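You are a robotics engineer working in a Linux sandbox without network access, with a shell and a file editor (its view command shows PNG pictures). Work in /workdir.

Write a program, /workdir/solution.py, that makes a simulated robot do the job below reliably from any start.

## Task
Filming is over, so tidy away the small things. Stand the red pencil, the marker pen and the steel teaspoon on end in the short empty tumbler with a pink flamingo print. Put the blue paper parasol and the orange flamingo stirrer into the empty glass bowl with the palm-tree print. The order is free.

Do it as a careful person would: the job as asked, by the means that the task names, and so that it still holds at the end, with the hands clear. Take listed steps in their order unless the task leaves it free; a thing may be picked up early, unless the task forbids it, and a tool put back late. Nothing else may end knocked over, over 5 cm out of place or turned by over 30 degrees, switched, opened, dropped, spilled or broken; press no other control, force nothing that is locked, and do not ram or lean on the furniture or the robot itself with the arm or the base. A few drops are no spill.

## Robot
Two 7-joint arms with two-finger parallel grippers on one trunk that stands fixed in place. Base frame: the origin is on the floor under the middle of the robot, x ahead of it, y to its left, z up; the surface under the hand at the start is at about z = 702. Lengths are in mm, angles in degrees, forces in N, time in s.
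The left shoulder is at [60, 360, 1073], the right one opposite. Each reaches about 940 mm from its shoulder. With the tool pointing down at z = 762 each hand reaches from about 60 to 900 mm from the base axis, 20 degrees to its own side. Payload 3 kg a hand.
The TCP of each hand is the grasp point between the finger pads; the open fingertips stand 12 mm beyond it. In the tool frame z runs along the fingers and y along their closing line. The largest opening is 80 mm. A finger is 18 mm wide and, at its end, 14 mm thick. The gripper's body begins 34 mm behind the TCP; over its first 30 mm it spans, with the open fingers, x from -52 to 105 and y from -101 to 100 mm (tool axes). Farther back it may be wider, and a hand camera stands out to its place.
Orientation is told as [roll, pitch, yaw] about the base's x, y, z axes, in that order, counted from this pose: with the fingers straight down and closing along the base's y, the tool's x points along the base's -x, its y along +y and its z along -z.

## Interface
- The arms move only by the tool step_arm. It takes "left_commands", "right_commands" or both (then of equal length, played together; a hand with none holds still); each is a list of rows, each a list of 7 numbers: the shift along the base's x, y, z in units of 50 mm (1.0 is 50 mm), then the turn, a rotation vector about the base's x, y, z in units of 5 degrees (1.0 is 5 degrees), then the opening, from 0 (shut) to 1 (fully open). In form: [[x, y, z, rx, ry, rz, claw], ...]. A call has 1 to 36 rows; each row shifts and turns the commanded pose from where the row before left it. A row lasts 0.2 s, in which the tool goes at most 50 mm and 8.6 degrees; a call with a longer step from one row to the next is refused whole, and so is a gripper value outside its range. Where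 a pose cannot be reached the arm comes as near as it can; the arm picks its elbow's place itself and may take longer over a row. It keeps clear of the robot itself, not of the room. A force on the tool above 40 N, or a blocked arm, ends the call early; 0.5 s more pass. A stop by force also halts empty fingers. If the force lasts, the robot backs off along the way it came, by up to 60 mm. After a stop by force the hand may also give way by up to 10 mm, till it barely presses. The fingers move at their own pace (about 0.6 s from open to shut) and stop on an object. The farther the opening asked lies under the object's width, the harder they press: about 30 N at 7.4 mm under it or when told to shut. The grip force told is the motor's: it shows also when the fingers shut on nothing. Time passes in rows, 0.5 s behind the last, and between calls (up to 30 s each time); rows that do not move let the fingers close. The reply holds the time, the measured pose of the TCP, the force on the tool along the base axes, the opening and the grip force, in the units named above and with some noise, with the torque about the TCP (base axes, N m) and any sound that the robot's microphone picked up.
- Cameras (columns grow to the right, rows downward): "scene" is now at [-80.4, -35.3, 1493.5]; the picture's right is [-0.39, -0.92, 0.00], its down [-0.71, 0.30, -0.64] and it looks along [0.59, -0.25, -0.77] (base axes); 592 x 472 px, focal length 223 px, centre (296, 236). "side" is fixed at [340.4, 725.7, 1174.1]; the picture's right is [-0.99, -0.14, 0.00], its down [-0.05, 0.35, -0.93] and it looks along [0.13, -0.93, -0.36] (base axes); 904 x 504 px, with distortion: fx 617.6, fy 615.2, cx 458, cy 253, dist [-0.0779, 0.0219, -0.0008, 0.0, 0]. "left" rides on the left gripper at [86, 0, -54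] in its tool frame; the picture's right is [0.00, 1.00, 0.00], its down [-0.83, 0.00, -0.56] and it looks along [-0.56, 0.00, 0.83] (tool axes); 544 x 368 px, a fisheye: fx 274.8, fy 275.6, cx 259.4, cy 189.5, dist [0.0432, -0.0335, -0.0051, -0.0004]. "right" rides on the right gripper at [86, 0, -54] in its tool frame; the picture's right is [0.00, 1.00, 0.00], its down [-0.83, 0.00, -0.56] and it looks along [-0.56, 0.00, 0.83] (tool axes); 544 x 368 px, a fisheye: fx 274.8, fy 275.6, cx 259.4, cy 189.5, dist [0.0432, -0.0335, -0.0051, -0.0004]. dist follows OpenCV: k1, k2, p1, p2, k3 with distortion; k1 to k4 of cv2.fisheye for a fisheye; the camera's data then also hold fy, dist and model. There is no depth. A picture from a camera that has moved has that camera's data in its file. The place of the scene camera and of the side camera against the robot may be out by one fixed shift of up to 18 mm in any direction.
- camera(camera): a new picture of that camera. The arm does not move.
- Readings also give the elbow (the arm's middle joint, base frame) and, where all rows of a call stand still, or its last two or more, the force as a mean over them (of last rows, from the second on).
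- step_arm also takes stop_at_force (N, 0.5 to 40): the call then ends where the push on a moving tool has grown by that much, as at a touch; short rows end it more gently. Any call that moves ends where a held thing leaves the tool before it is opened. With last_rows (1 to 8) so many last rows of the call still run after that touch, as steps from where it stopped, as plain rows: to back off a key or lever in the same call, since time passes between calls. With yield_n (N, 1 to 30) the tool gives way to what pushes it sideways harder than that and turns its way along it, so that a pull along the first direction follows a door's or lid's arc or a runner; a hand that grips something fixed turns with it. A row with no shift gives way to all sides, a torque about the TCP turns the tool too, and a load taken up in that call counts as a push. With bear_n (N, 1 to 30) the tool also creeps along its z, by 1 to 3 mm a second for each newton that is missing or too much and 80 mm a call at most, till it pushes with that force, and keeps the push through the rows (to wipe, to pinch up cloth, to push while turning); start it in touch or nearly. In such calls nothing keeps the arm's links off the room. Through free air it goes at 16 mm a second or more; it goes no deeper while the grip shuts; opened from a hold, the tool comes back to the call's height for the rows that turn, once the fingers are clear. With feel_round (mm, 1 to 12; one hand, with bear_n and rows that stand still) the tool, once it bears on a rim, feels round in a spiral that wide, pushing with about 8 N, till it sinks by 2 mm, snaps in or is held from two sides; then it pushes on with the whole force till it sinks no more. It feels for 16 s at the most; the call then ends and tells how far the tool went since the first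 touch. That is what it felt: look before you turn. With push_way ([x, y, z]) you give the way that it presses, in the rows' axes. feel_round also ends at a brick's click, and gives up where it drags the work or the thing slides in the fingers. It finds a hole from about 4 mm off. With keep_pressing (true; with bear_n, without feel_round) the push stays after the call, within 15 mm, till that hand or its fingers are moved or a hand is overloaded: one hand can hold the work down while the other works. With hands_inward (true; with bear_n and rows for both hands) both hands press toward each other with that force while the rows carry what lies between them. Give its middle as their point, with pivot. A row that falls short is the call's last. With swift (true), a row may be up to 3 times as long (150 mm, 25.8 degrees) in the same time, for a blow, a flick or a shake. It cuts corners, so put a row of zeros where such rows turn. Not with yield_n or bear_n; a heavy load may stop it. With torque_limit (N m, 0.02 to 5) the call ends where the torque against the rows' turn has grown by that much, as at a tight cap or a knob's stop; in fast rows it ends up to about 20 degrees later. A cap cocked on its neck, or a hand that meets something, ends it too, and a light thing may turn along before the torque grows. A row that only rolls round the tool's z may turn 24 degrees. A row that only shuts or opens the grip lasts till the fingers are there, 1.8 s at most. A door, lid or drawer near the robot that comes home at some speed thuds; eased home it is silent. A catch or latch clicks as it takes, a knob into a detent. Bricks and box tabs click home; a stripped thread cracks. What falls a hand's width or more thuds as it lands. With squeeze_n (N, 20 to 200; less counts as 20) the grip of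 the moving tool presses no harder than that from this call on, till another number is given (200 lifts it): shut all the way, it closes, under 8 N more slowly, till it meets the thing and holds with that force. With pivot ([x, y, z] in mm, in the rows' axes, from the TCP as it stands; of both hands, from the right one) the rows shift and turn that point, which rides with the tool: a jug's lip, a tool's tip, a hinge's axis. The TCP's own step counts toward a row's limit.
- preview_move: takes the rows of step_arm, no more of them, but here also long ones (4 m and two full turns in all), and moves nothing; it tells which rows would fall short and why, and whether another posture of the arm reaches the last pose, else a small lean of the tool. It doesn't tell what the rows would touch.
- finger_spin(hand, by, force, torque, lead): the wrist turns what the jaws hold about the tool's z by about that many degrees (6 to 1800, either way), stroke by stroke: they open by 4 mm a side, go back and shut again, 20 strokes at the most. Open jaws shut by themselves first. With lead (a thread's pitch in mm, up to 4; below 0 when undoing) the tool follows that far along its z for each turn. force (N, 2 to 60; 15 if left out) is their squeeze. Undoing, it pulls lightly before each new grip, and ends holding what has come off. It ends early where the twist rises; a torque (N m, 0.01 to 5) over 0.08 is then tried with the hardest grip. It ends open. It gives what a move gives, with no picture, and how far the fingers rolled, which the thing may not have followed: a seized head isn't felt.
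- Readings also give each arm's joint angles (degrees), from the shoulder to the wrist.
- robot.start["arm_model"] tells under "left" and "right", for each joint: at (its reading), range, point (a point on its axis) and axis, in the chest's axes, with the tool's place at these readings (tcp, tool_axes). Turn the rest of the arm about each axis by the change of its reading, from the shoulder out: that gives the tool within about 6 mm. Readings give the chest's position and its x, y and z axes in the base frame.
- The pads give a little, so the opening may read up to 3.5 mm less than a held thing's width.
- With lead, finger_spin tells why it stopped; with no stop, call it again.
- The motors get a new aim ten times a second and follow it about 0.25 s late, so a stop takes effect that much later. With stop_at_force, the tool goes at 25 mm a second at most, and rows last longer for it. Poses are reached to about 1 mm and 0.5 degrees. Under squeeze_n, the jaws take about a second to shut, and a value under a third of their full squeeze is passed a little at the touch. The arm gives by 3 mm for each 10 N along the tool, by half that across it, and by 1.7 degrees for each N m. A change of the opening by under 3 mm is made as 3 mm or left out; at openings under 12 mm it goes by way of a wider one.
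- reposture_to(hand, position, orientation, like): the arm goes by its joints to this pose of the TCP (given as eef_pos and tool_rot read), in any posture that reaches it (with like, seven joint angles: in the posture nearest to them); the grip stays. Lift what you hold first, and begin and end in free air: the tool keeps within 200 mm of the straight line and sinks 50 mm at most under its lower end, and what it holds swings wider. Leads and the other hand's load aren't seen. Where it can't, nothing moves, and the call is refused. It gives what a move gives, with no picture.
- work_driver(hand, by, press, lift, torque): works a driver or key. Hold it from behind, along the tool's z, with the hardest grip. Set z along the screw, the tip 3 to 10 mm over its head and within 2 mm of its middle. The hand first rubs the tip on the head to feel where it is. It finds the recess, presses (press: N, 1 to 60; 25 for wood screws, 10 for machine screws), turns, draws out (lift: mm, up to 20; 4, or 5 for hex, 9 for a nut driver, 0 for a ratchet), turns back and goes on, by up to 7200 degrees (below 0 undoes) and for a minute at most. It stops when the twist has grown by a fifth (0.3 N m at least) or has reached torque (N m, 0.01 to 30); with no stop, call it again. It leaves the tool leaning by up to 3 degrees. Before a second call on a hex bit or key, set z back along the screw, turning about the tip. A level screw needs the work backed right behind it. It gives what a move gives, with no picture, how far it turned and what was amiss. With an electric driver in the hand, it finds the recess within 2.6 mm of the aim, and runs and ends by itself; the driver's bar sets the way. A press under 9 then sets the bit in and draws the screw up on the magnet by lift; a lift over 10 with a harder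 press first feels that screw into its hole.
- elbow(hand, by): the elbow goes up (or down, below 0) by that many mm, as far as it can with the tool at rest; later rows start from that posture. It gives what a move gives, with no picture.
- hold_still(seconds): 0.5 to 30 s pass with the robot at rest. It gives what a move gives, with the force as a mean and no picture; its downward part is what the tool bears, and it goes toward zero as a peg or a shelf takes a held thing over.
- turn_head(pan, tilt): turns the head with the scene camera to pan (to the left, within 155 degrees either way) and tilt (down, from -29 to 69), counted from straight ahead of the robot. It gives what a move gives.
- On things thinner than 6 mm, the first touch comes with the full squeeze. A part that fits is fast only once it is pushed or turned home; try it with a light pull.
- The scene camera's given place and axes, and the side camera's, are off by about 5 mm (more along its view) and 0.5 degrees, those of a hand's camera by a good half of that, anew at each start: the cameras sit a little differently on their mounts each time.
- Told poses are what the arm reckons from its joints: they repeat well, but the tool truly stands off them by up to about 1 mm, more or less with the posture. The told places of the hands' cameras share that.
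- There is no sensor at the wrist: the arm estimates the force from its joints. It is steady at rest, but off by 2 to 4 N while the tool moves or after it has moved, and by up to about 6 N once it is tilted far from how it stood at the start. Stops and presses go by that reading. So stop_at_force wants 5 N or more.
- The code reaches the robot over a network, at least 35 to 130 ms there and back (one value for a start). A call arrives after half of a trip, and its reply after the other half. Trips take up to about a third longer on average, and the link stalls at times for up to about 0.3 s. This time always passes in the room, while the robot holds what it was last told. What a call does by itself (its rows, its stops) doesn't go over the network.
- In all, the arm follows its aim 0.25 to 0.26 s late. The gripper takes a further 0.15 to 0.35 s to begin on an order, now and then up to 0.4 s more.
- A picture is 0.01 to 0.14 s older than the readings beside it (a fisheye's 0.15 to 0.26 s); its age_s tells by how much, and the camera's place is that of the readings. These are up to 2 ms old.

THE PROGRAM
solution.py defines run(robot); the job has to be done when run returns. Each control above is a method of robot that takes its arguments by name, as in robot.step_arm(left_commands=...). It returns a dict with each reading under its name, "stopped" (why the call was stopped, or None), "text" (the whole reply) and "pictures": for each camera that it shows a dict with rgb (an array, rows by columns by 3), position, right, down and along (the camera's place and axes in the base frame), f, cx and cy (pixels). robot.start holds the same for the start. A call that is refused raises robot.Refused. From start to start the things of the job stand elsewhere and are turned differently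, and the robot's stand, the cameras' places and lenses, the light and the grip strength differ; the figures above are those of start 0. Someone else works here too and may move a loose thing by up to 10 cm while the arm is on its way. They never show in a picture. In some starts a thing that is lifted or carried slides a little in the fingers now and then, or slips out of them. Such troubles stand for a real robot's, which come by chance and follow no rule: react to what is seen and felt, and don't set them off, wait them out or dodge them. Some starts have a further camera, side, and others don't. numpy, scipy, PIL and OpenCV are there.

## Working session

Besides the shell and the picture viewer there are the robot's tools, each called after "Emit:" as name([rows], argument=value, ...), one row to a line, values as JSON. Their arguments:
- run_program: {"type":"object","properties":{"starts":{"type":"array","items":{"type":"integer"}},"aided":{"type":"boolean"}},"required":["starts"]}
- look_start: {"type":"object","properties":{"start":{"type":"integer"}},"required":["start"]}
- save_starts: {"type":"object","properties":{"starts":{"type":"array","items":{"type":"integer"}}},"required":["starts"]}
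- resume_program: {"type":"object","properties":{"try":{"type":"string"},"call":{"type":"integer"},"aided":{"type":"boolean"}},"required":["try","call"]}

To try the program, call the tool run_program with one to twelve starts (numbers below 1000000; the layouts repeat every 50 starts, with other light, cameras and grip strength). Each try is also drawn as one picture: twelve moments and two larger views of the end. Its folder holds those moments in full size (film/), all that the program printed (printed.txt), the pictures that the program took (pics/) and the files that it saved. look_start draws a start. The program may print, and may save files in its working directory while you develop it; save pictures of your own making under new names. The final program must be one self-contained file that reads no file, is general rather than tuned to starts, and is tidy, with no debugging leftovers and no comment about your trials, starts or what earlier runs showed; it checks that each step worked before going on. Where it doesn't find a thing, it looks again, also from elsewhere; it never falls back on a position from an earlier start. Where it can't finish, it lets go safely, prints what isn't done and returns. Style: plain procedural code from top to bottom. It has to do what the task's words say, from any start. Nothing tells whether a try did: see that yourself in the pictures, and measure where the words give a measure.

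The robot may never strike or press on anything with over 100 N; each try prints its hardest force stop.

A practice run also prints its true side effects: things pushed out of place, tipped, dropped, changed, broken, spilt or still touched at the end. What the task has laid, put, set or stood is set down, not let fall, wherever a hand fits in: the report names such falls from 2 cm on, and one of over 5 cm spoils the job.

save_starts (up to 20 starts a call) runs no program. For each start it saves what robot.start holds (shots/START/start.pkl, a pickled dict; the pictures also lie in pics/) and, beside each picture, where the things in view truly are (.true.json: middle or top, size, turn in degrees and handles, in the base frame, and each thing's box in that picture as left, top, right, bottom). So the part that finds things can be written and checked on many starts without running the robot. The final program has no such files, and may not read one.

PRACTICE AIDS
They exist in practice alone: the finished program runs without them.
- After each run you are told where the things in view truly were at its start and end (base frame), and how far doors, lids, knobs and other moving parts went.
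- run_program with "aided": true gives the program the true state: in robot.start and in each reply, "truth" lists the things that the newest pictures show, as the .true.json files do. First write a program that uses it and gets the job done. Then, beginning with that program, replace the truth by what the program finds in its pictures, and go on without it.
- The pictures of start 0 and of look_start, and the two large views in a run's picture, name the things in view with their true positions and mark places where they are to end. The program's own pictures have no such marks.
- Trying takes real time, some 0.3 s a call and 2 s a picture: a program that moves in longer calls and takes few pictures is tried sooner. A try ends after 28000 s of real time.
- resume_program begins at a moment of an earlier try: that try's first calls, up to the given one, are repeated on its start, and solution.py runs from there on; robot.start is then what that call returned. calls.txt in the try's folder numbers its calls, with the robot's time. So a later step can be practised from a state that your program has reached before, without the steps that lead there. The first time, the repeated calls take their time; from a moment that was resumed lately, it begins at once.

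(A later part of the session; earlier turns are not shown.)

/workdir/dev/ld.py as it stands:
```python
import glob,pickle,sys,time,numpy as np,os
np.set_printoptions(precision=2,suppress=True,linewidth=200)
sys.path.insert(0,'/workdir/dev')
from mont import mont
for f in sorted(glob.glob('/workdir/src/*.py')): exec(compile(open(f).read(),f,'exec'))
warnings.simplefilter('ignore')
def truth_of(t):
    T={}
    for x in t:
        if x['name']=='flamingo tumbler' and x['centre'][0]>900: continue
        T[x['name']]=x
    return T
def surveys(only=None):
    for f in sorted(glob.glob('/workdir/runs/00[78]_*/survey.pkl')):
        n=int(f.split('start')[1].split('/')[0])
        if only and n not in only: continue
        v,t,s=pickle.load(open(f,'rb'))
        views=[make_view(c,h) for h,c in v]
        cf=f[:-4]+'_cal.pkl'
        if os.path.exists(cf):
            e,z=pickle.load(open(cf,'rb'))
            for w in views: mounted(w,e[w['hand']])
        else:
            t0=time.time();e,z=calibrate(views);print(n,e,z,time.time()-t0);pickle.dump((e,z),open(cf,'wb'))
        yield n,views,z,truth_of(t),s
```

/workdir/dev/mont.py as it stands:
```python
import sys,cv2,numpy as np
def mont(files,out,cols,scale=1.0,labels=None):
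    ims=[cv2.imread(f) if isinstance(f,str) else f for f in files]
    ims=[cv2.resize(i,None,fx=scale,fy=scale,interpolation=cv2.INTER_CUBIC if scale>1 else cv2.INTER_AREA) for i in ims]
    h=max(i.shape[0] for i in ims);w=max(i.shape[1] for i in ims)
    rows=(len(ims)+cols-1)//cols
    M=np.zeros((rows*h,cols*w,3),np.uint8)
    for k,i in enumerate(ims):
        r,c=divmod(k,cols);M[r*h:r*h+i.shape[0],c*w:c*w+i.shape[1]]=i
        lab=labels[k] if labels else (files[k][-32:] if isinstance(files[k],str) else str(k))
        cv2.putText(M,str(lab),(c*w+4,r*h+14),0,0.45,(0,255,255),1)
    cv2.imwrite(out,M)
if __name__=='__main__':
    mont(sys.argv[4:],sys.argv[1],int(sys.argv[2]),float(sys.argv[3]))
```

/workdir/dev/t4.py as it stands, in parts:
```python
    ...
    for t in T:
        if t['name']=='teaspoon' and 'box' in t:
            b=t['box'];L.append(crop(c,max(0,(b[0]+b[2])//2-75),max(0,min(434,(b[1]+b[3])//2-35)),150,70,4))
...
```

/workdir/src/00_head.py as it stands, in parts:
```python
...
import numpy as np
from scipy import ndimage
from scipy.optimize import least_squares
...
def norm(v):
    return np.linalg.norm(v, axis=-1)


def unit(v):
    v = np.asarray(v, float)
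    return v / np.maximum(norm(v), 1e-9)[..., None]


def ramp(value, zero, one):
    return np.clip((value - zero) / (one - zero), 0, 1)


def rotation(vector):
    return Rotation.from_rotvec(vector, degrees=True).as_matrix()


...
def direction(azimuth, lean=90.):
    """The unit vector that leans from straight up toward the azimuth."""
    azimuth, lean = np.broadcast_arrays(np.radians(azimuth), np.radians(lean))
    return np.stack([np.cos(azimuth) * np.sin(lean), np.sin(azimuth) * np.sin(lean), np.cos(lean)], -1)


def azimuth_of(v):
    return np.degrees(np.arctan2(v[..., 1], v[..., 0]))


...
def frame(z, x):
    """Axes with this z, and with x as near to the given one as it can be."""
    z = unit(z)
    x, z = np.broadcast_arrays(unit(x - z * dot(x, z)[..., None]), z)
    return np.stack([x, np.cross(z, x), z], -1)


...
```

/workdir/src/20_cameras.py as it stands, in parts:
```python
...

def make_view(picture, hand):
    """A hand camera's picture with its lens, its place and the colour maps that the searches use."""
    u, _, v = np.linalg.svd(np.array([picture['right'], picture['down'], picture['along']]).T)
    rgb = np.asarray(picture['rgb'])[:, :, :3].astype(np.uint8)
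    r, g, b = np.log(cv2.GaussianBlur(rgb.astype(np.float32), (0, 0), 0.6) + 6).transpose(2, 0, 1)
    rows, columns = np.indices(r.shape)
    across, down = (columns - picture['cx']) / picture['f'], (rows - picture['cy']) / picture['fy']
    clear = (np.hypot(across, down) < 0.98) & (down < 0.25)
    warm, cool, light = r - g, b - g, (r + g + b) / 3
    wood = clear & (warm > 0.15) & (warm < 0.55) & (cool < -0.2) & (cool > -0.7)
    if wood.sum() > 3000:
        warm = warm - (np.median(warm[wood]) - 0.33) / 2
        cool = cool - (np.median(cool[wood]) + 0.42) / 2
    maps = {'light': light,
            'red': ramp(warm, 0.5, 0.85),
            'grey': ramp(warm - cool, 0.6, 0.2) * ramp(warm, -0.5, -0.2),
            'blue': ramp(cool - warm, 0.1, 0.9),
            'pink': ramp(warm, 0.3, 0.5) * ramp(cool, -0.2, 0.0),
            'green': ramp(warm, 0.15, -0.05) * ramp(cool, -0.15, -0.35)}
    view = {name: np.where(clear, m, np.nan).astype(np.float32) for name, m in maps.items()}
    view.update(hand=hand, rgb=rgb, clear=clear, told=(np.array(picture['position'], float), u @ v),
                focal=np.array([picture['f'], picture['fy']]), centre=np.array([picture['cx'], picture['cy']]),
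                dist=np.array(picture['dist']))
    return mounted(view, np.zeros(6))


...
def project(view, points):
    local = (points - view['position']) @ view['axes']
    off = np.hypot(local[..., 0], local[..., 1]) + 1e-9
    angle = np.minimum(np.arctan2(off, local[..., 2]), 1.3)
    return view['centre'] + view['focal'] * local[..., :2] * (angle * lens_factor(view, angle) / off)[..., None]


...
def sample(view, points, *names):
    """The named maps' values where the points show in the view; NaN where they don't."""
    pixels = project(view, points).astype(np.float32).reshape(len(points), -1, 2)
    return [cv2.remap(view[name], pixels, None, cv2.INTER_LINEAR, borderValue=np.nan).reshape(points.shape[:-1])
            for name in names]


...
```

View /workdir/view/a.png

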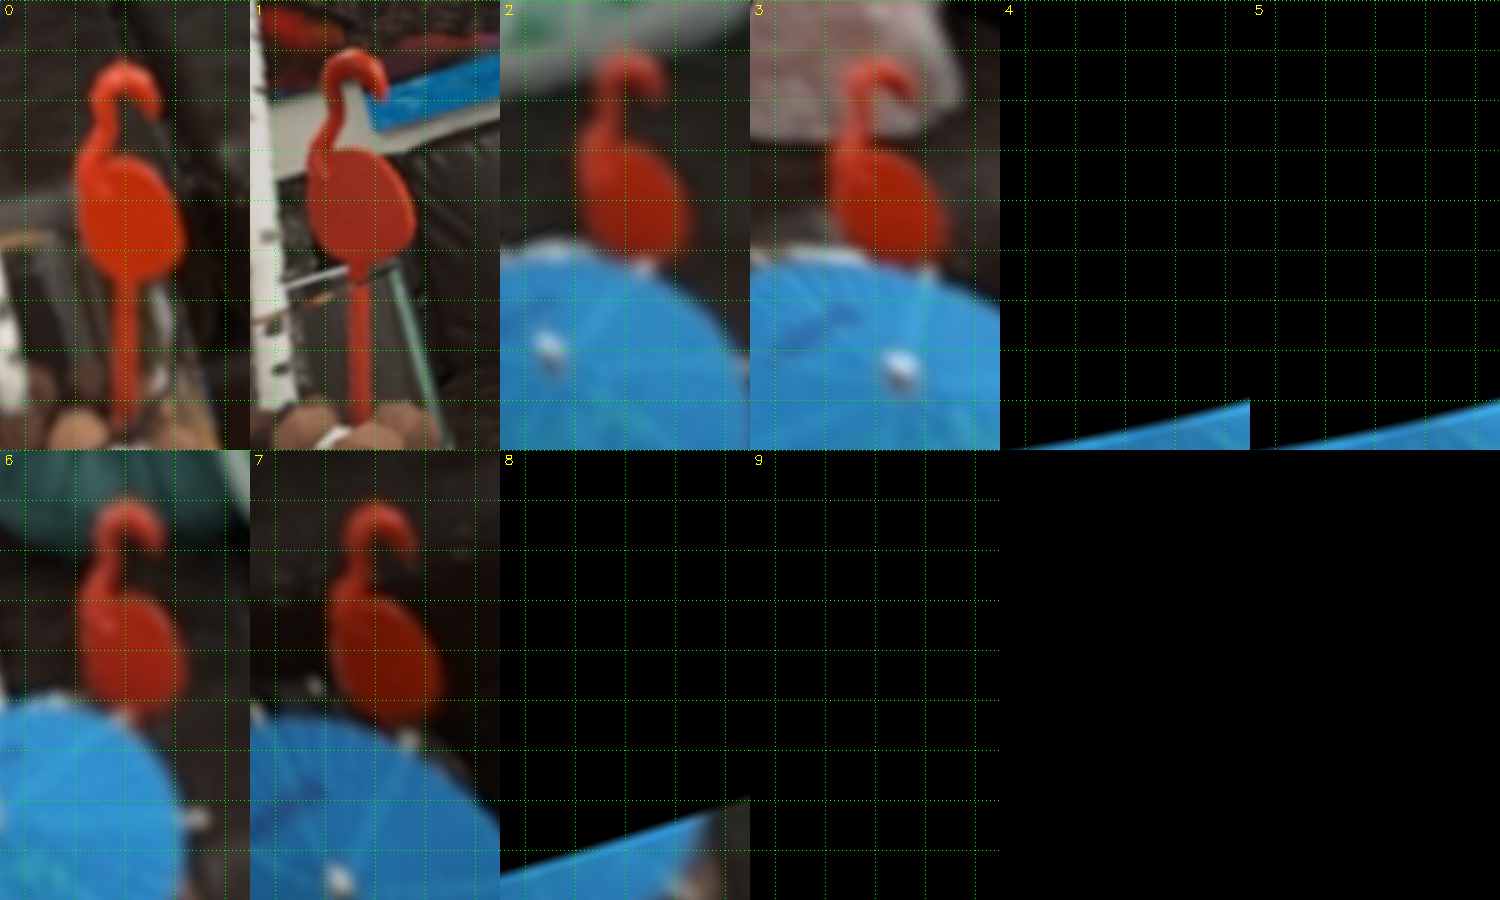

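```bash
cd /workdir && python3 - <<'E'
s=open('src/20_cameras.py').read()
a=s.index("    maps = {'light'");b=s.index("    view = {name: np.where")
s=s[:a]+'''    grey = ramp(warm - cool, 0.6, 0.2) * ramp(warm, -0.5, -0.2)
    maps = {'light': light, 'grey': grey, 'white': grey * ramp(light, -0.1, 0.3), 'black': grey * ramp(light, 0.3, -0.1),
            'red': ramp(warm, 0.5, 0.8), 'orange': ramp(warm, 0.6, 1.0) * ramp(cool, 0, -0.2),
            'blue': ramp(cool - warm, 0.0, 1.1), 'pink': ramp(warm, 0.25, 0.45) * ramp(cool, -0.2, 0.0),
            'green': ramp(warm, 0.15, -0.05) * ramp(cool, -0.15, -0.35)}
'''+s[b:]
s=s.replace("        cool = cool - (np.median(cool[wood]) + 0.42) / 2\n","        cool = cool - (np.median(cool[wood]) + 0.42) / 2\n    light = light - np.median(light[wood if wood.sum() > 3000 else clear])\n")
open('src/20_cameras.py','w').write(s)
E
cat > src/10_things.py <<'E'
# ---------------------------------------------------------------- what the things look like
# A thing's own z runs from its foot to its head. A probe is a spot on or beside the thing:
# x, y, z in its own axes, an offset across it as a camera sees it, a weight and a colour map.

def band(start, end, colour, radius, radius_at_end=None):
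    """Probes for a stretch of one colour: it counts on the stretch, and against it to either side."""
    count = max(1, round((end - start) / 6))
    probes = []
    for share in (np.arange(count) + 0.5) / count:
        z, r = start + share * (end - start), radius + share * ((radius_at_end or radius) - radius)
        probes += [(0, 0, z, side * across, weight, colour)
                   for side in (-1, 1) for across, weight in ((0.5 * r, 1), (r + 3, -0.7))]
    return probes


def border(z, colour, inward):
    """Probes for the place where a colour ends."""
    return [(0, 0, z + inward * 2.5, 0, 1.5, colour), (0, 0, z - inward * 2.5, 0, -1.5, colour)]


def canopy_probes():
    return [(r * np.cos(a), r * np.sin(a), 93.5 - r * 11 / 30.5, 0, weight, 'blue')
            for a in np.radians(np.arange(0, 360, 12)) for r, weight in ((20, 0.5), (27, 1), (29.5, 1), (31.5, -1), (34, -1))]


def flamingo_probes():
    outline = [(-8.5, 166), (-8.5, 172), (-2, 174), (4, 172), (8, 166), (9, 159), (5, 155), (-2, 155), (-7, 160),
               (0, 164), (-7.5, 178), (-5, 184), (-5.5, 189), (-2, 194), (3, 192), (4.5, 188)]
    return [(x, 0, z, 0, 2, 'orange') for x, z in outline] + border(196, 'orange', -1)


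# Each thing: its probes, and its shape as balls (z, radius) with straight runs between them.
THINGS = {
    'parasol': {'probes': canopy_probes(), 'shape': [(1, 1), (99, 1.5)]},
    'stirrer': {'probes': band(4, 152, 'orange', 2.2) + flamingo_probes(),
                'shape': [(3, 3), (150, 2.5), (164, 11), (188, 8)]},
    'teaspoon': {'probes': band(3, 18, 'grey', 8, 14) + band(18, 42, 'grey', 14, 8) + band(48, 138, 'grey', 2.5, 5)
                 + border(0, 'grey', 1) + border(140, 'grey', -1),
                 'shape': [(7, 7), (21, 14), (48, 5), (135, 5)]},
    'marker': {'probes': band(0, 47, 'black', 9) + band(49, 126, 'white', 9) + border(0, 'grey', 1)
               + border(48, 'white', 1) + border(127, 'white', -1) + border(135, 'grey', -1),
               'shape': [(9, 9), (126, 9)]},
    'pencil': {'probes': band(12, 148, 'red', 3.7) + band(150, 162, 'grey', 3.7) + border(12, 'red', 1) + border(148, 'red', -1),
               'shape': [(3, 3), (168, 4)]},
    'straw': {'probes': band(150, 228, 'white', 3) + border(230, 'white', -1), 'shape': [(3, 3), (227, 3)]},
}
LENGTH = {kind: sum(thing['shape'][-1]) for kind, thing in THINGS.items()}
E
cat > src/30_see.py <<'E'
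# ---------------------------------------------------------------- finding things

def plan_grid(low, high, step, height):
    x, y = np.meshgrid(np.arange(low[0], high[0], step), np.arange(low[1], high[1], step), indexing='ij')
    return np.stack([x, y, np.full_like(x, height, float)], -1)


def nearness(view, points):
    """A view's say about these points: more from close by and from above."""
    away = view['position'] - points
    return np.clip(away[..., 2], 30, None) / (norm(away) + 50) ** 3


def best_views(views, points, count):
    """The views that show these points best."""
    points = np.reshape(points, (-1, 3))
    worth = [np.mean(nearness(view, points)) * np.mean(~np.isnan(sample(view, points, 'light')[0])) ** 3 for view in views]
    return [views[i] for i in np.argsort(worth)[::-1][:count] if worth[i] > 0]


def from_above(views, grid, colour):
    """A colour map of a level plane. What stands off the plane differs between the views and is voted down."""
    values = np.array([sample(view, grid, colour)[0] for view in views])
    weights = np.where(np.isnan(values), 0, [nearness(view, grid) for view in views])
    order = np.argsort(values, 0)
    total = np.cumsum(np.take_along_axis(weights, order, 0), 0)
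    middle = np.take_along_axis(order, np.argmax(total >= total[-1] / 2, 0)[None], 0)
    return np.nan_to_num(np.take_along_axis(values, middle, 0)[0])


def probe_table(kind):
    probes = THINGS[kind]['probes']
    numbers, colours = np.array([p[:5] for p in probes], float), np.array([p[5] for p in probes])
    return numbers[:, :3], numbers[:, 3], numbers[:, 4] / numbers[:, 4].clip(0).sum(), colours


def likeness(kind, views, feet, axes, witnesses=1):
    """How well the views show the thing at each of these poses: 1 for a perfect match, about 0 for none."""
    spots, across, weights, colours = probe_table(kind)
    on_thing = feet[:, None] + spots @ axes.transpose(0, 2, 1)
    total, count = np.zeros(on_thing.shape[:2]), np.zeros(on_thing.shape[:2])
    for view in views:
        points = on_thing + unit(np.cross(axes[:, :, 2], feet - view['position']))[:, None] * across[:, None]
        for colour in set(colours):
            value = sample(view, points[:, colours == colour], colour)[0]
            total[:, colours == colour] += np.nan_to_num(value)
            count[:, colours == colour] += ~np.isnan(value)
    return total / np.maximum(count, witnesses) @ weights


def fit_pose(kind, views, feet, axes, shift, turn, witnesses=1, allowed=None):
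    """Improves the best of the given poses by random steps that shrink; shift and turn size them along the base axes."""
    random, pivot = np.random.default_rng(0), 0.75 * LENGTH[kind]
    for step in range(16):
        scores = np.concatenate([likeness(kind, views, feet[i:i + 2000], axes[i:i + 2000], witnesses)
                                 for i in range(0, len(feet), 2000)])
        if allowed:
            scores = scores + allowed(feet, axes)
        top = np.argsort(-scores)[:24 if step < 8 else 8]
        found = {'kind': kind, 'foot': feet[top[0]], 'axes': axes[top[0]], 'score': float(scores[top[0]])}
        parents = np.repeat(top, 360 // len(top))
        size = 0.85 ** step * random.random((len(parents), 1)) * (np.diff(parents, prepend=-1) == 0)[:, None]
        middles = feet[parents] + pivot * axes[parents, :, 2] + size * shift * random.standard_normal((len(parents), 3))
        axes = rotation(size * turn * random.standard_normal((len(parents), 3))) @ axes[parents]
        if kind == 'stirrer' and np.all(turn):
            axes = axes @ rotation(size * [0, 0, 60] * random.standard_normal((len(parents), 1)))
        feet = middles - pivot * axes[:, :, 2]
    return found


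def along(thing, z):
    return thing['foot'] + np.multiply.outer(z, thing['axes'][:, 2])


def find_lying(kind, views, table, low, high):
    """Searches a stretch of the table for a thing that lies flat on it."""
    spots, across, weights, colours = probe_table(kind)
    height, half = table + {'teaspoon': 7, 'marker': 9}.get(kind, 3.5), LENGTH[kind] / 2
    grid, reach = plan_grid(low, high, 2., height), int(half / 2) + 6
    maps = {colour: from_above(views, grid, colour) for colour in set(colours)}
    guesses = []
    for azimuth in range(0, 360, 3):
        axes = frame(direction(azimuth), direction(azimuth + 90))
        cells = np.rint(np.stack([spots[:, 0] + across, spots[:, 2] - half], 1) @ axes[:2, ::2].T / 2).astype(int) + reach
        response = 0
        for colour, image in maps.items():
            kernel = np.zeros((2 * reach + 1,) * 2, np.float32)
            np.add.at(kernel, tuple(cells[colours == colour].T), weights[colours == colour])
            response = response + cv2.filter2D(image, -1, kernel, borderType=cv2.BORDER_CONSTANT)
        guesses.append((response.max(), grid.reshape(-1, 3)[response.argmax()] - half * axes[:, 2], axes))
    _, foot, axes = max(guesses, key=lambda guess: guess[0])
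    views = best_views(views, foot + np.outer([0, half, 2 * half], axes[:, 2]), 3)
    sides = np.array([axes, axes * [-1, -1, 1]])
    return fit_pose(kind, views, np.array([foot, foot]), sides, np.array([4, 4, 0]), np.array([0, 0, 4]))
E
python3 - <<'E'
import sys;sys.path.insert(0,'dev')
from ld import *
for n,views,z,T,s in surveys():
    out=[];t0=time.time()
    for k,name in (('pencil','pencil'),('marker','marker pen'),('teaspoon','teaspoon')):
        f=find_lying(k,views,z,(150,-450),(1040,450));t=T[name]
        e=along(f,LENGTH[k]/2)-t['centre'];d=f['axes'][:,2]
        out.append('%s %.2f along %.1f side %.1f yaw %.1f |'%(k[:3],f['score'],e@d,e@np.cross(UP,d),(azimuth_of(-d)-t['yaw']+180)%360-180))
    print(n,*out,round(time.time()-t0,1))
E
```

```text
21 pen 0.67 along 0.5 side -0.0 yaw -0.1 | mar 0.92 along -1.7 side -0.8 yaw -0.0 | tea 0.65 along 1.0 side 1.1 yaw -1.1 | 11.9
3 pen 0.66 along 1.1 side -1.0 yaw -0.2 | mar 0.89 along -2.6 side -1.1 yaw -0.8 | tea 0.64 along -0.6 side 1.5 yaw -0.6 | 11.3
0 pen 0.69 along 0.5 side -0.1 yaw -0.8 | mar 0.92 along 0.5 side -0.2 yaw -1.1 | tea 0.78 along 0.6 side 0.3 yaw 0.1 | 11.4
14 pen 0.70 along 2.0 side 0.4 yaw -0.2 | mar 0.90 along 1.5 side -0.6 yaw 0.3 | tea 0.72 along 0.3 side 0.8 yaw 0.9 | 11.2
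15 pen 0.51 along 0.5 side 0.6 yaw 0.1 | mar 0.93 along -0.4 side -0.6 yaw 0.5 | tea 0.42 along -68.8 side -465.6 yaw -121.3 | 11.2
19 pen 0.80 along -1.2 side -1.0 yaw 0.6 | mar 0.93 along -1.7 side 0.1 yaw -0.7 | tea 0.81 along 0.8 side 0.9 yaw 1.6 | 11.3
26 pen 0.73 along -0.4 side -0.6 yaw -0.3 | mar 0.92 along 1.0 side -0.8 yaw -0.7 | tea 0.84 along -0.0 side 0.2 yaw -0.8 | 9.7
28 pen 0.96 along 1.6 side 0.2 yaw -0.4 | mar 0.75 along -1.7 side -2.1 yaw 1.0 | tea 0.56 along -46.1 side 301.8 yaw 93.7 | 9.5
7 pen 0.87 along 0.7 side 0.1 yaw 0.6 | mar 0.89 along 1.7 side -1.3 yaw -0.1 | tea 0.73 along -0.3 side -0.6 yaw 1.6 | 10.6
9 pen 0.73 along -0.7 side -1.7 yaw 0.3 | mar 0.82 along 2.8 side -0.8 yaw -0.4 | tea 0.46 along -389.4 side -125.2 yaw 124.6 | 9.4
```

```bash
cd /workdir && python3 - <<'E'
import sys;sys.path.insert(0,'dev')
from ld import *
ims=[]
for n,views,z,T,s in surveys((15,28,9)):
    t=T['teaspoon'];c=np.array(t['centre']);d=direction(t['yaw']);l=np.cross(UP,d)
    S,W=np.meshgrid(np.arange(-100,100,.6),np.arange(-35,35,.6));P=c+S[...,None]*d+W[...,None]*l
    bv=best_views(views,P[::8,::8],5)
    for v in bv:
        im=cv2.remap(v['rgb'],project(v,P).astype(np.float32),None,cv2.INTER_CUBIC)[:,:,::-1].copy()
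        g=np.nan_to_num(sample(v,P,'grey')[0]);ims.append(np.vstack([im,np.dstack([g*255]*3).astype(np.uint8)]))
    print([round(likeness('teaspoon',[v],(c+70*d)[None],frame(-d,l)[None])[0],2) for v in bv])
mont(ims,'view/a.png',5,1)
E
```

```text
[np.float64(0.68), np.float64(0.48), np.float64(0.43), np.float64(0.36), np.float64(0.23)]
[np.float64(0.57), np.float64(0.27), np.float64(0.59), np.float64(0.34), np.float64(0.37)]
[np.float64(0.36), np.float64(0.41), np.float64(0.28), np.float64(0.0), np.float64(0.05)]
```

View /workdir/view/a.png

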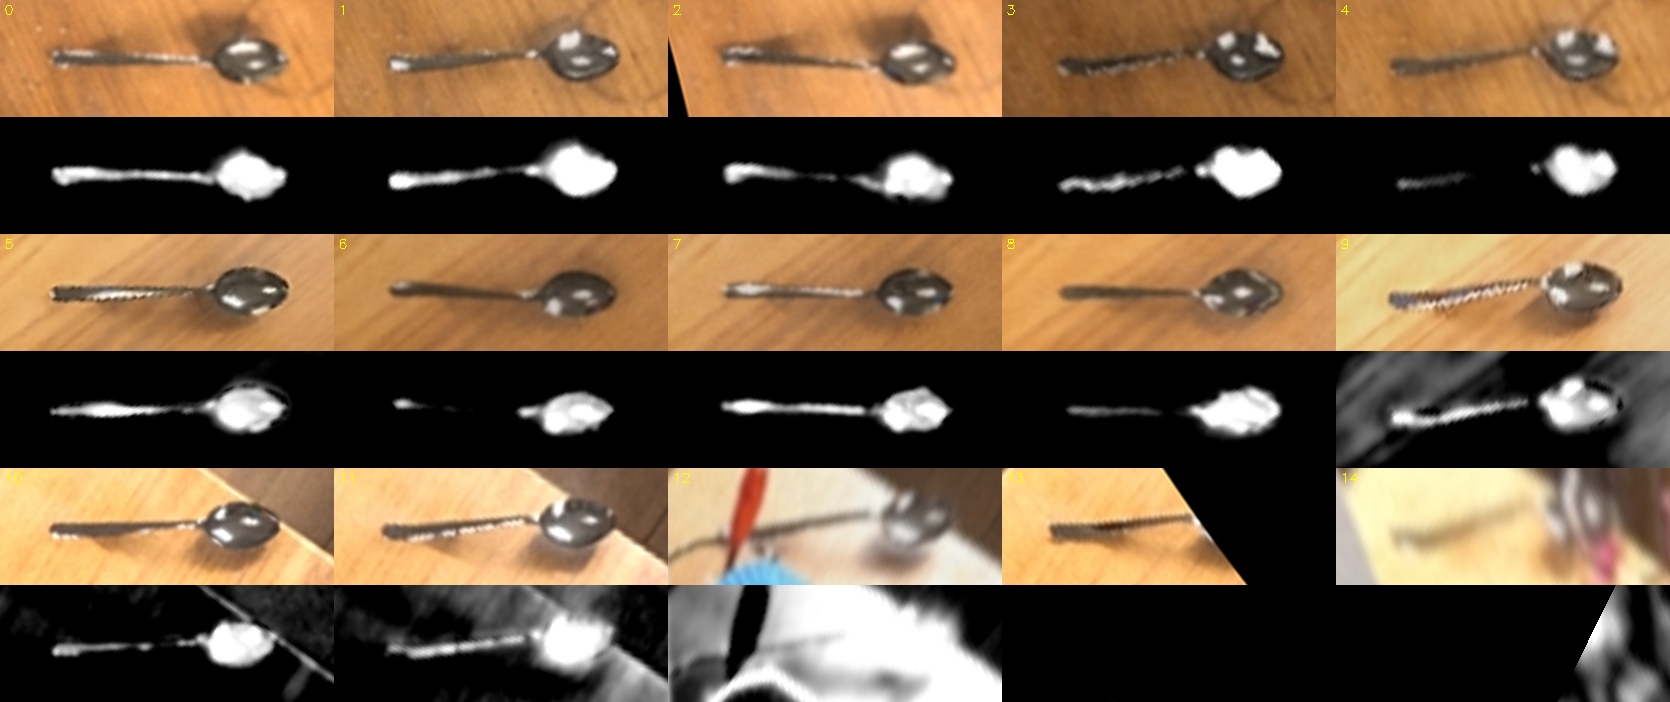

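```bash
cd /workdir && python3 - <<'E'
s=open('src/20_cameras.py').read()
s=s.replace('''    maps = {'light': light, 'grey': grey,''','''    paler = surroundings(warm - cool, 81) - (warm - cool)
    line = ramp(np.abs(light - surroundings(light, 17)), 0.08, 0.4) * ramp(paler, -0.2, 0)
    maps = {'light': light, 'steel': np.minimum(ramp(paler, 0.05, 0.35) + 0.6 * line, 1) * ramp(warm, -0.5, -0.2),
            'grey': grey,''')
s=s.replace('''def make_view(''','''def surroundings(image, size):
    return cv2.medianBlur(np.clip(image * 60 + 128, 0, 255).astype(np.uint8), size) / np.float32(60) - 128 / 60


def make_view(''')
open('src/20_cameras.py','w').write(s)
s=open('src/10_things.py').read()
s=s.replace('''# Each thing: its''','''def spoon_probes():
    probes = (band(3, 18, 'steel', 8, 14) + band(18, 42, 'steel', 14, 8) + band(48, 138, 'steel', 2.5, 5)
              + border(0, 'steel', 1) + border(140, 'steel', -1))
    return [(x, np.interp(z, [0, 45, 55, 80, 120, 140], [1, 2, 5, 2, -5, -4]), z, *rest) for x, _, z, *rest in probes]


# Each thing: its''')
a=s.index("    'teaspoon': {'probes'");b=s.index("    'marker': {")
s=s[:a]+"    'teaspoon': {'probes': spoon_probes(), 'shape': [(7, 7), (21, 14), (48, 5), (135, 5)]},\n"+s[b:]
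open('src/10_things.py','w').write(s)
s=open('src/30_see.py').read()
a=s.index("        guesses.append((response.max()")
s=s[:a]+'''        guesses.append((response.max(), grid.reshape(-1, 3)[response.argmax()], axes))
    fits, tried = [], []
    for _, middle, axes in sorted(guesses, key=lambda guess: -guess[0]):
        if len(tried) < 4 and all(norm(middle - other) > 25 or axes[:, 2] @ way < 0 for other, way in tried):
            tried.append((middle, axes[:, 2]))
            ends = middle + np.outer([-half, 0, half], axes[:, 2])
            fits.append(fit_pose(kind, best_views(views, ends, 3), ends[[0, 0]], np.array([axes, axes * [-1, -1, 1]]),
                                 np.array([4, 4, 0]), np.array([0, 0, 4])))
    print(kind,[round(f['score'],2) for f in fits],end=' ')
    return max(fits, key=lambda fit: fit['score'])
'''
s=s.replace("if kind == 'stirrer' and np.all(turn)","if kind in ('stirrer', 'teaspoon') and np.all(turn)")
open('src/30_see.py','w').write(s)
E
cat > dev/t_ly.py <<'E'
import sys;sys.path.insert(0,'dev')
from ld import *
for n,views,z,T,s in surveys():
    out=[];t0=time.time()
    for k,name in (('pencil','pencil'),('marker','marker pen'),('teaspoon','teaspoon')):
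        f=find_lying(k,views,z,(150,-450),(1040,450));t=T[name]
        e=along(f,LENGTH[k]/2)-t['centre'];d=f['axes'][:,2]
        out.append('%.1f %.1f %.1f %+d|'%(e@d,e@np.cross(UP,d),(azimuth_of(-d)-t['yaw']+180)%360-180,f['axes'][2,1]))
    print(n,*out,round(time.time()-t0,1))
E
python3 dev/t_ly.py
```

```text
pencil [0.67, 0.6, 0.48, 0.64] marker [0.92, 0.6, 0.35, 0.35] teaspoon [0.76, 0.52, 0.59, 0.57] 21 0.5 -0.0 -0.1 +1| -1.7 -0.8 -0.0 +1| 1.3 0.6 -0.5 +0| 12.2
pencil [0.66, 0.61, 0.5, 0.42] marker [0.89, 0.6, 0.41, 0.38] teaspoon [0.64, 0.63, 0.46, 0.6] 3 1.1 -1.0 -0.2 +0| -2.6 -1.1 -0.8 +0| -0.3 0.8 1.5 +0| 12.0
pencil [0.69, 0.63, 0.46, 0.44] marker [0.92, 0.62, 0.33, 0.36] teaspoon [0.84, 0.62, 0.59, 0.61] 0 0.5 -0.1 -0.8 +0| 0.5 -0.2 -1.1 -1| 1.2 -0.0 0.7 +0| 11.6
pencil [0.7, 0.64, 0.41, 0.48] marker [0.9, 0.59, 0.35, 0.36] teaspoon [0.84, 0.6, 0.6, 0.57] 14 2.0 0.4 -0.2 +0| 1.5 -0.6 0.3 +0| 0.6 0.8 1.0 +0| 11.7
pencil [0.51, 0.48, 0.43, 0.39] marker [0.93, 0.57, 0.29, 0.34] teaspoon [0.83, 0.63, 0.61, 0.55] 15 0.5 0.6 0.1 +0| -0.4 -0.6 0.5 +0| -1.1 -0.4 0.5 +0| 11.4
pencil [0.8, 0.73, 0.27, 0.48] marker [0.93, 0.62, 0.36, 0.34] teaspoon [0.84, 0.64, 0.62, 0.59] 19 -1.2 -1.0 0.6 +0| -1.7 0.1 -0.7 -1| 1.3 0.9 0.6 +0| 10.9
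pencil [0.73, 0.67, 0.54, 0.45] marker [0.92, 0.4, 0.6, 0.35] teaspoon [0.85, 0.62, 0.65, 0.65] 26 -0.4 -0.6 -0.3 +0| 1.0 -0.8 -0.7 +0| 0.6 0.0 0.0 +0| 11.0
pencil [0.96, 0.9, 0.59, 0.61] marker [0.75, 0.54, 0.31, 0.31] teaspoon [0.83, 0.56, 0.63, 0.52] 28 1.6 0.2 -0.4 +0| -1.7 -2.1 1.0 +0| -0.6 0.1 0.3 +0| 11.9
pencil [0.87, 0.81, 0.52, 0.67] marker [0.89, 0.59, 0.27, 0.3] teaspoon [0.83, 0.6, 0.56, 0.59] 7 0.7 0.1 0.6 +0| 1.7 -1.3 -0.1 -1| -0.3 -0.5 -0.1 +0| 11.8
pencil [0.73, 0.66, 0.54, 0.48] marker [0.82, 0.31, 0.35, 0.36] teaspoon [0.54, 0.61, 0.62, 0.26] 9 -0.7 -1.7 0.3 +0| 2.8 -0.8 -0.4 -1| 339.2 314.4 -146.5 +0| 11.2
```

```bash
cd /workdir && sed -i "s/print(kind,\[round(f\['score'\],2) for f in fits\],end=' ')/global FITS;FITS=fits/" src/30_see.py && python3 - <<'E'
import sys;sys.path.insert(0,'dev')
from ld import *
import ld
ims=[]
for n,views,z,T,s in surveys((3,9,26,15)):
    find_lying('teaspoon',views,z,(150,-450),(1040,450))
    for f in ld.FITS:
        c=along(f,70);d=f['axes'][:,2];l=np.cross(UP,d)
        S,W=np.meshgrid(np.arange(-100,100,.6),np.arange(-35,35,.6));P=c+S[...,None]*d+W[...,None]*l
        v=best_views(views,along(f,np.array([0,70,140.])),1)[0]
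        im=cv2.remap(v['rgb'],project(v,P).astype(np.float32),None,cv2.INTER_CUBIC)[:,:,::-1].copy()
        g=np.nan_to_num(sample(v,P,'steel')[0]);cv2.putText(im,'%.2f'%f['score'],(40,14),0,.5,(255,255,255));ims.append(np.vstack([im,np.dstack([g*255]*3).astype(np.uint8)]))
mont(ims,'view/a.png',4,1)
E
```

```text
(no output)
```

View /workdir/view/a.png

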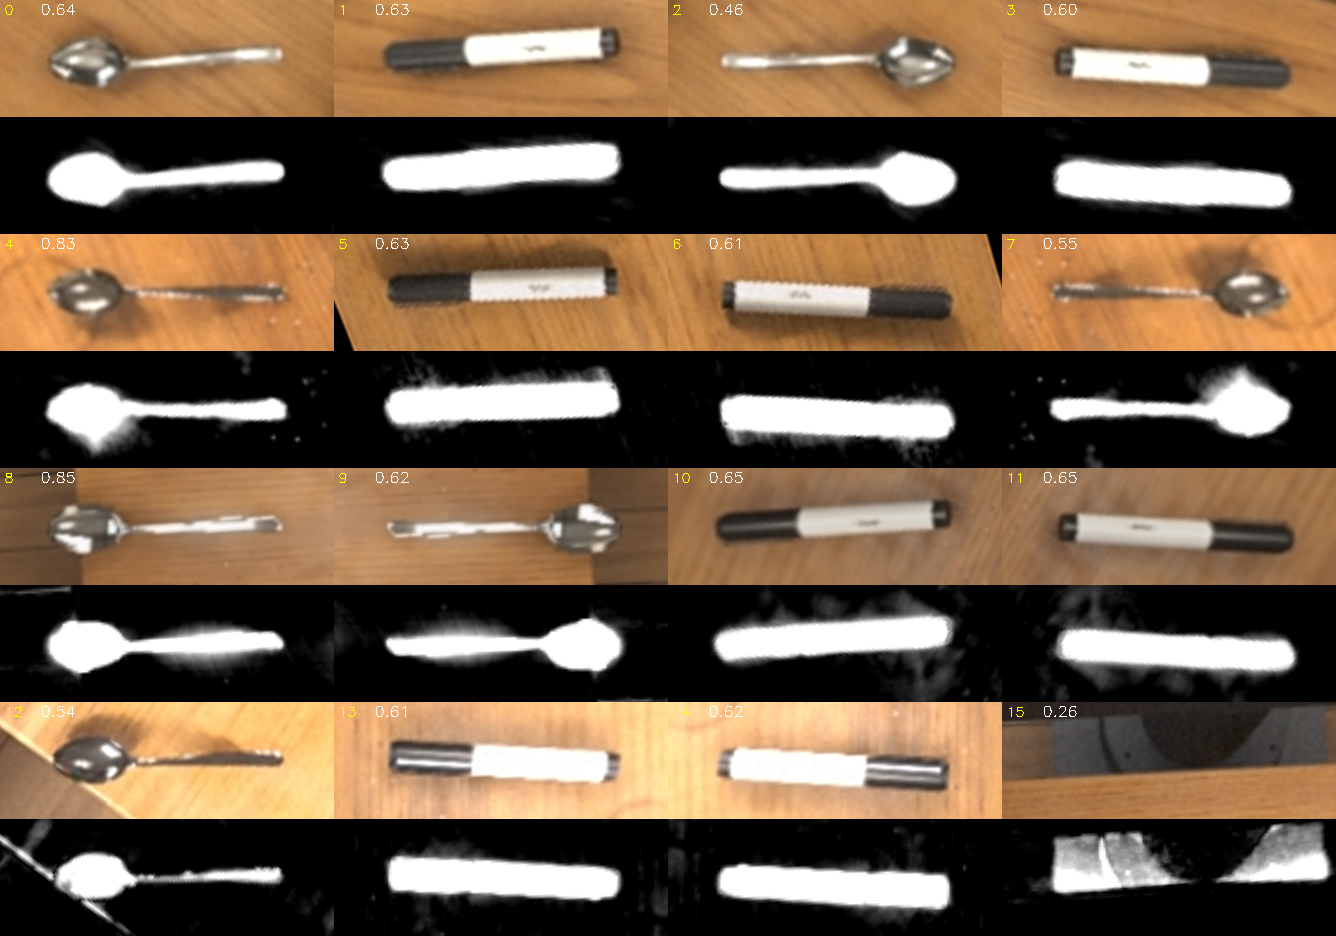

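```bash
cd /workdir && python3 - <<'E'
s=open('src/10_things.py').read()
s=s.replace("""+ border(0, 'steel', 1) + border(140, 'steel', -1))""","""+ border(0, 'steel', 1) + border(140, 'steel', -1)
              + [(0, 0, z, 7 * side, -2, 'white') for z in range(52, 90, 6) for side in (-1, 1)])""")
s=s.replace("((0.5 * r, 1), (r + 3, -0.7))","((max(0.5 * r, r - 4), 1), (r + 3, -0.7))")
open('src/10_things.py','w').write(s)
s=open('src/30_see.py').read()
s=s.replace("    global FITS;FITS=fits\n","")
s=s.replace("def best_views(views, points, count):\n    \"\"\"The views that show these points best.\"\"\"","def best_views(views, points, count, share=0.):\n    \"\"\"The views that show these points best, none worth less than that share of the best.\"\"\"")
s=s.replace("if worth[i] > 0]","if worth[i] > share * max(worth)]").replace("best_views(views, ends, 3)","best_views(views, ends, 3, 0.4)")
open('src/30_see.py','w').write(s)
E
cat > src/32_vessels.py <<'E'
# ---------------------------------------------------------------- finding glass vessels

def rim_lines(views, grid):
    """Thin lines in a level plane, as complex numbers: their size is the strength, their angle twice the normal's."""
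    total, count = 0, 0
    for view in views:
        light = sample(view, grid, 'light')[0]
        xx, yy, xy = (cv2.Sobel(light, -1, dx, dy, ksize=3) for dx, dy in ((0, 2), (2, 0), (1, 1)))
        line = (xx - yy + 2j * xy) * np.sign(xx + yy)
        total, count = total + np.nan_to_num(line / (np.abs(line) + 0.6)), count + ~np.isnan(light)
    return (total / np.maximum(count, 2)).astype(np.complex64)


def rim_guesses(views, low, high, heights, radii, count):
    """The most likely level circles as rows of x, y, z and radius."""
    margin = max(radii) + 4
    low, high, best, rings = np.array(low[:2]) - margin, np.array(high[:2]) + margin, None, None
    for height in heights:
        grid = plan_grid(low, high, 2., height)
        if best is None:
            size = [fft.next_fast_len(n) for n in grid.shape[:2]]
            offset = np.add.outer(*[unit_step * np.fft.fftfreq(n, 0.5 / n) for unit_step, n in zip((1, 1j), size)])
            masks = [np.clip(1 - np.abs(np.abs(offset) - radius) / 2, 0, 1) for radius in radii]
            rings = [fft.fft2((mask * np.exp(-2j * np.angle(offset)) / mask.sum()).astype(np.complex64)) for mask in masks]
            best, circles = np.zeros(grid.shape[:2]), np.zeros(grid.shape[:2] + (4,))
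        lines = fft.fft2(rim_lines(views, grid), size)
        for radius, ring in zip(radii, rings):
            votes = fft.ifft2(lines * ring).real[:grid.shape[0], :grid.shape[1]]
            better = votes > best
            best[better], circles[better] = votes[better], np.c_[grid[better], np.full(better.sum(), radius)]
    peaks = best == ndimage.maximum_filter(best, 21)
    order = np.argsort(-best[peaks])[:count]
    return circles[peaks][order], best[peaks][order]
E
sed -i 's/^from scipy import ndimage/from scipy import fft, ndimage/' src/00_head.py
python3 dev/t_ly.py
cat > dev/t_v.py <<'E'
import sys;sys.path.insert(0,'dev')
from ld import *
for n,views,z,T,s in surveys((14,9,15)):
    t0=time.time()
    C,S=rim_guesses(views,(270,-480),(940,300),z+np.arange(64,170,4),np.arange(28,120,2.),14)
    print(n,time.time()-t0)
    for c,sc in zip(C,S):
        nm=min(T,key=lambda k:norm(np.array(T[k]['centre'][:2])-c[:2]));t=T[nm]
        print('  ',c,round(sc,3),(nm,t['centre'][:2],t['foot_top_z'][1],t['size'][0]/2) if norm(np.array(t['centre'][:2])-c[:2])<20 and 'size' in t else '')
E
python3 dev/t_v.py
```

```text
21 0.5 0.1 0.0 +0| -1.6 -0.8 0.2 +0| 1.6 0.5 -0.3 +1| 13.9
3 1.1 -1.0 -0.2 +0| -0.5 -1.5 -1.3 +0| -0.6 0.9 1.4 +0| 14.2
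0 0.5 -0.1 -0.8 +0| 0.3 -0.5 -0.6 +0| 1.2 -0.1 0.7 +0| 13.7
14 2.0 0.4 -0.2 +0| 1.9 -2.0 -1.0 +0| 1.0 0.8 1.0 +0| 12.9
15 0.5 0.6 0.1 +0| -0.2 -0.4 0.7 +0| -0.9 -0.4 0.7 +0| 13.6
19 -1.2 -1.0 0.6 +0| -1.6 0.1 -0.6 +0| 1.3 0.9 0.7 +0| 13.0
26 1.0 -1.3 -0.2 +0| 0.9 -0.6 -0.8 +0| 0.5 -0.0 -0.2 +1| 14.3
28 1.6 0.2 -0.4 +0| -0.1 -2.6 0.4 +0| -0.6 0.1 0.3 +0| 13.9
7 0.7 0.1 0.6 +0| 1.8 -1.2 -0.2 +0| -0.2 -0.5 -0.3 +0| 14.3
9 -0.7 -1.7 0.3 +0| 2.8 0.6 -2.0 +0| 3.4 -0.3 -0.7 +0| 13.9
14 14.484565019607544
   [ 470. -398.  790.   34.] 0.451 ('palm-print tumbler', [470.0, -400.0], 787.0, 36.5)
   [552. 168. 786.  36.] 0.438 ('flamingo tumbler', [551.0, 167.0], 787.0, 36.5)
   [ 314. -230.  778.   68.] 0.43 ('small palm-print bowl', [310.0, -230.0], 775.0, 72.0)
   [ 930. -410.  786.   36.] 0.419 
   [ 330. -390.  774.   70.] 0.419 ('small flamingo bowl', [330.0, -390.0], 775.0, 72.0)
   [ 544. -560.  790.   42.] 0.418 ('small nursery pot', [545.0, -570.0], 787.0, 47.5)
   [ 536. -530.  818.   40.] 0.415 
   [ 590. -132.  782.   82.] 0.414 ('medium palm-print bowl', [591.0, -132.0], 783.0, 85.0)
   [ 850. -256.  810.  114.] 0.371 ('big palm-print bowl', [850.0, -256.0], 815.0, 113.5)
   [ 320. -348.  858.   50.] 0.24 
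   [ 324. -262.  790.   30.] 0.239 
   [ 984. -246.  854.   48.] 0.226 
   [ 374. -206.  866.   28.] 0.209 
   [554. 420. 766.  54.] 0.203 
15 15.065784215927124
   [786. 110. 786.  34.] 0.446 ('flamingo tumbler', [786.0, 110.0], 787.0, 36.5)
   [ 626. -238.  786.   82.] 0.443 ('medium palm-print bowl', [626.0, -241.0], 783.0, 85.0)
   [ 310. -226.  774.   70.] 0.422 ('small palm-print bowl', [310.0, -230.0], 775.0, 72.0)
   [ 544. -560.  794.   42.] 0.365 ('small nursery pot', [545.0, -570.0], 787.0, 47.5)
   [ 470. -390.  798.   34.] 0.342 ('palm-print tumbler', [470.0, -400.0], 787.0, 36.5)
   [ 332. -388.  774.   70.] 0.333 ('small flamingo bowl', [330.0, -390.0], 775.0, 72.0)
   [ 850. -254.  814.  112.] 0.326 ('big palm-print bowl', [850.0, -256.0], 815.0, 113.5)
   [ 544. -506.  870.   36.] 0.29 
   [ 930. -410.  786.   36.] 0.246 
   [ 322. -350.  850.   54.] 0.221 
   [ 378. -204.  870.   28.] 0.214 
   [ 986. -248.  850.   48.] 0.214 
   [ 840. -484.  842.   50.] 0.203 
   [ 526. -450.  870.   28.] 0.199 
9 12.666482210159302
   [ 546. -470.  782.   44.] 0.446 ('small nursery pot', [545.0, -470.0], 787.0, 47.5)
   [ 470. -298.  790.   34.] 0.429 ('palm-print tumbler', [470.0, -300.0], 787.0, 36.5)
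   [ 848. -154.  814.  112.] 0.406 ('big palm-print bowl', [850.0, -156.0], 815.0, 113.5)
   [ 310. -128.  774.   70.] 0.39 ('small palm-print bowl', [310.0, -130.0], 775.0, 72.0)
   [ 328. -290.  770.   72.] 0.377 ('small flamingo bowl', [330.0, -290.0], 775.0, 72.0)
   [ 624. -224.  782.   82.] 0.368 ('medium palm-print bowl', [625.0, -225.0], 783.0, 85.0)
   [754. 244. 790.  34.] 0.354 ('flamingo tumbler', [752.0, 247.0], 787.0, 36.5)
   [ 302. -158.  870.   48.] 0.348 
   [ 926. -308.  790.   34.] 0.343 
   [ 876. -446.  842.   28.] 0.257 
   [710. 240. 866.  28.] 0.216 
   [880.  70. 862.  28.] 0.213 ('tall flamingo glass', [879.0, 70.0], 862.0, 31.0)
   [ 292. -268.  870.   28.] 0.193 
   [ 658. -302.  858.   30.] 0.193 
```

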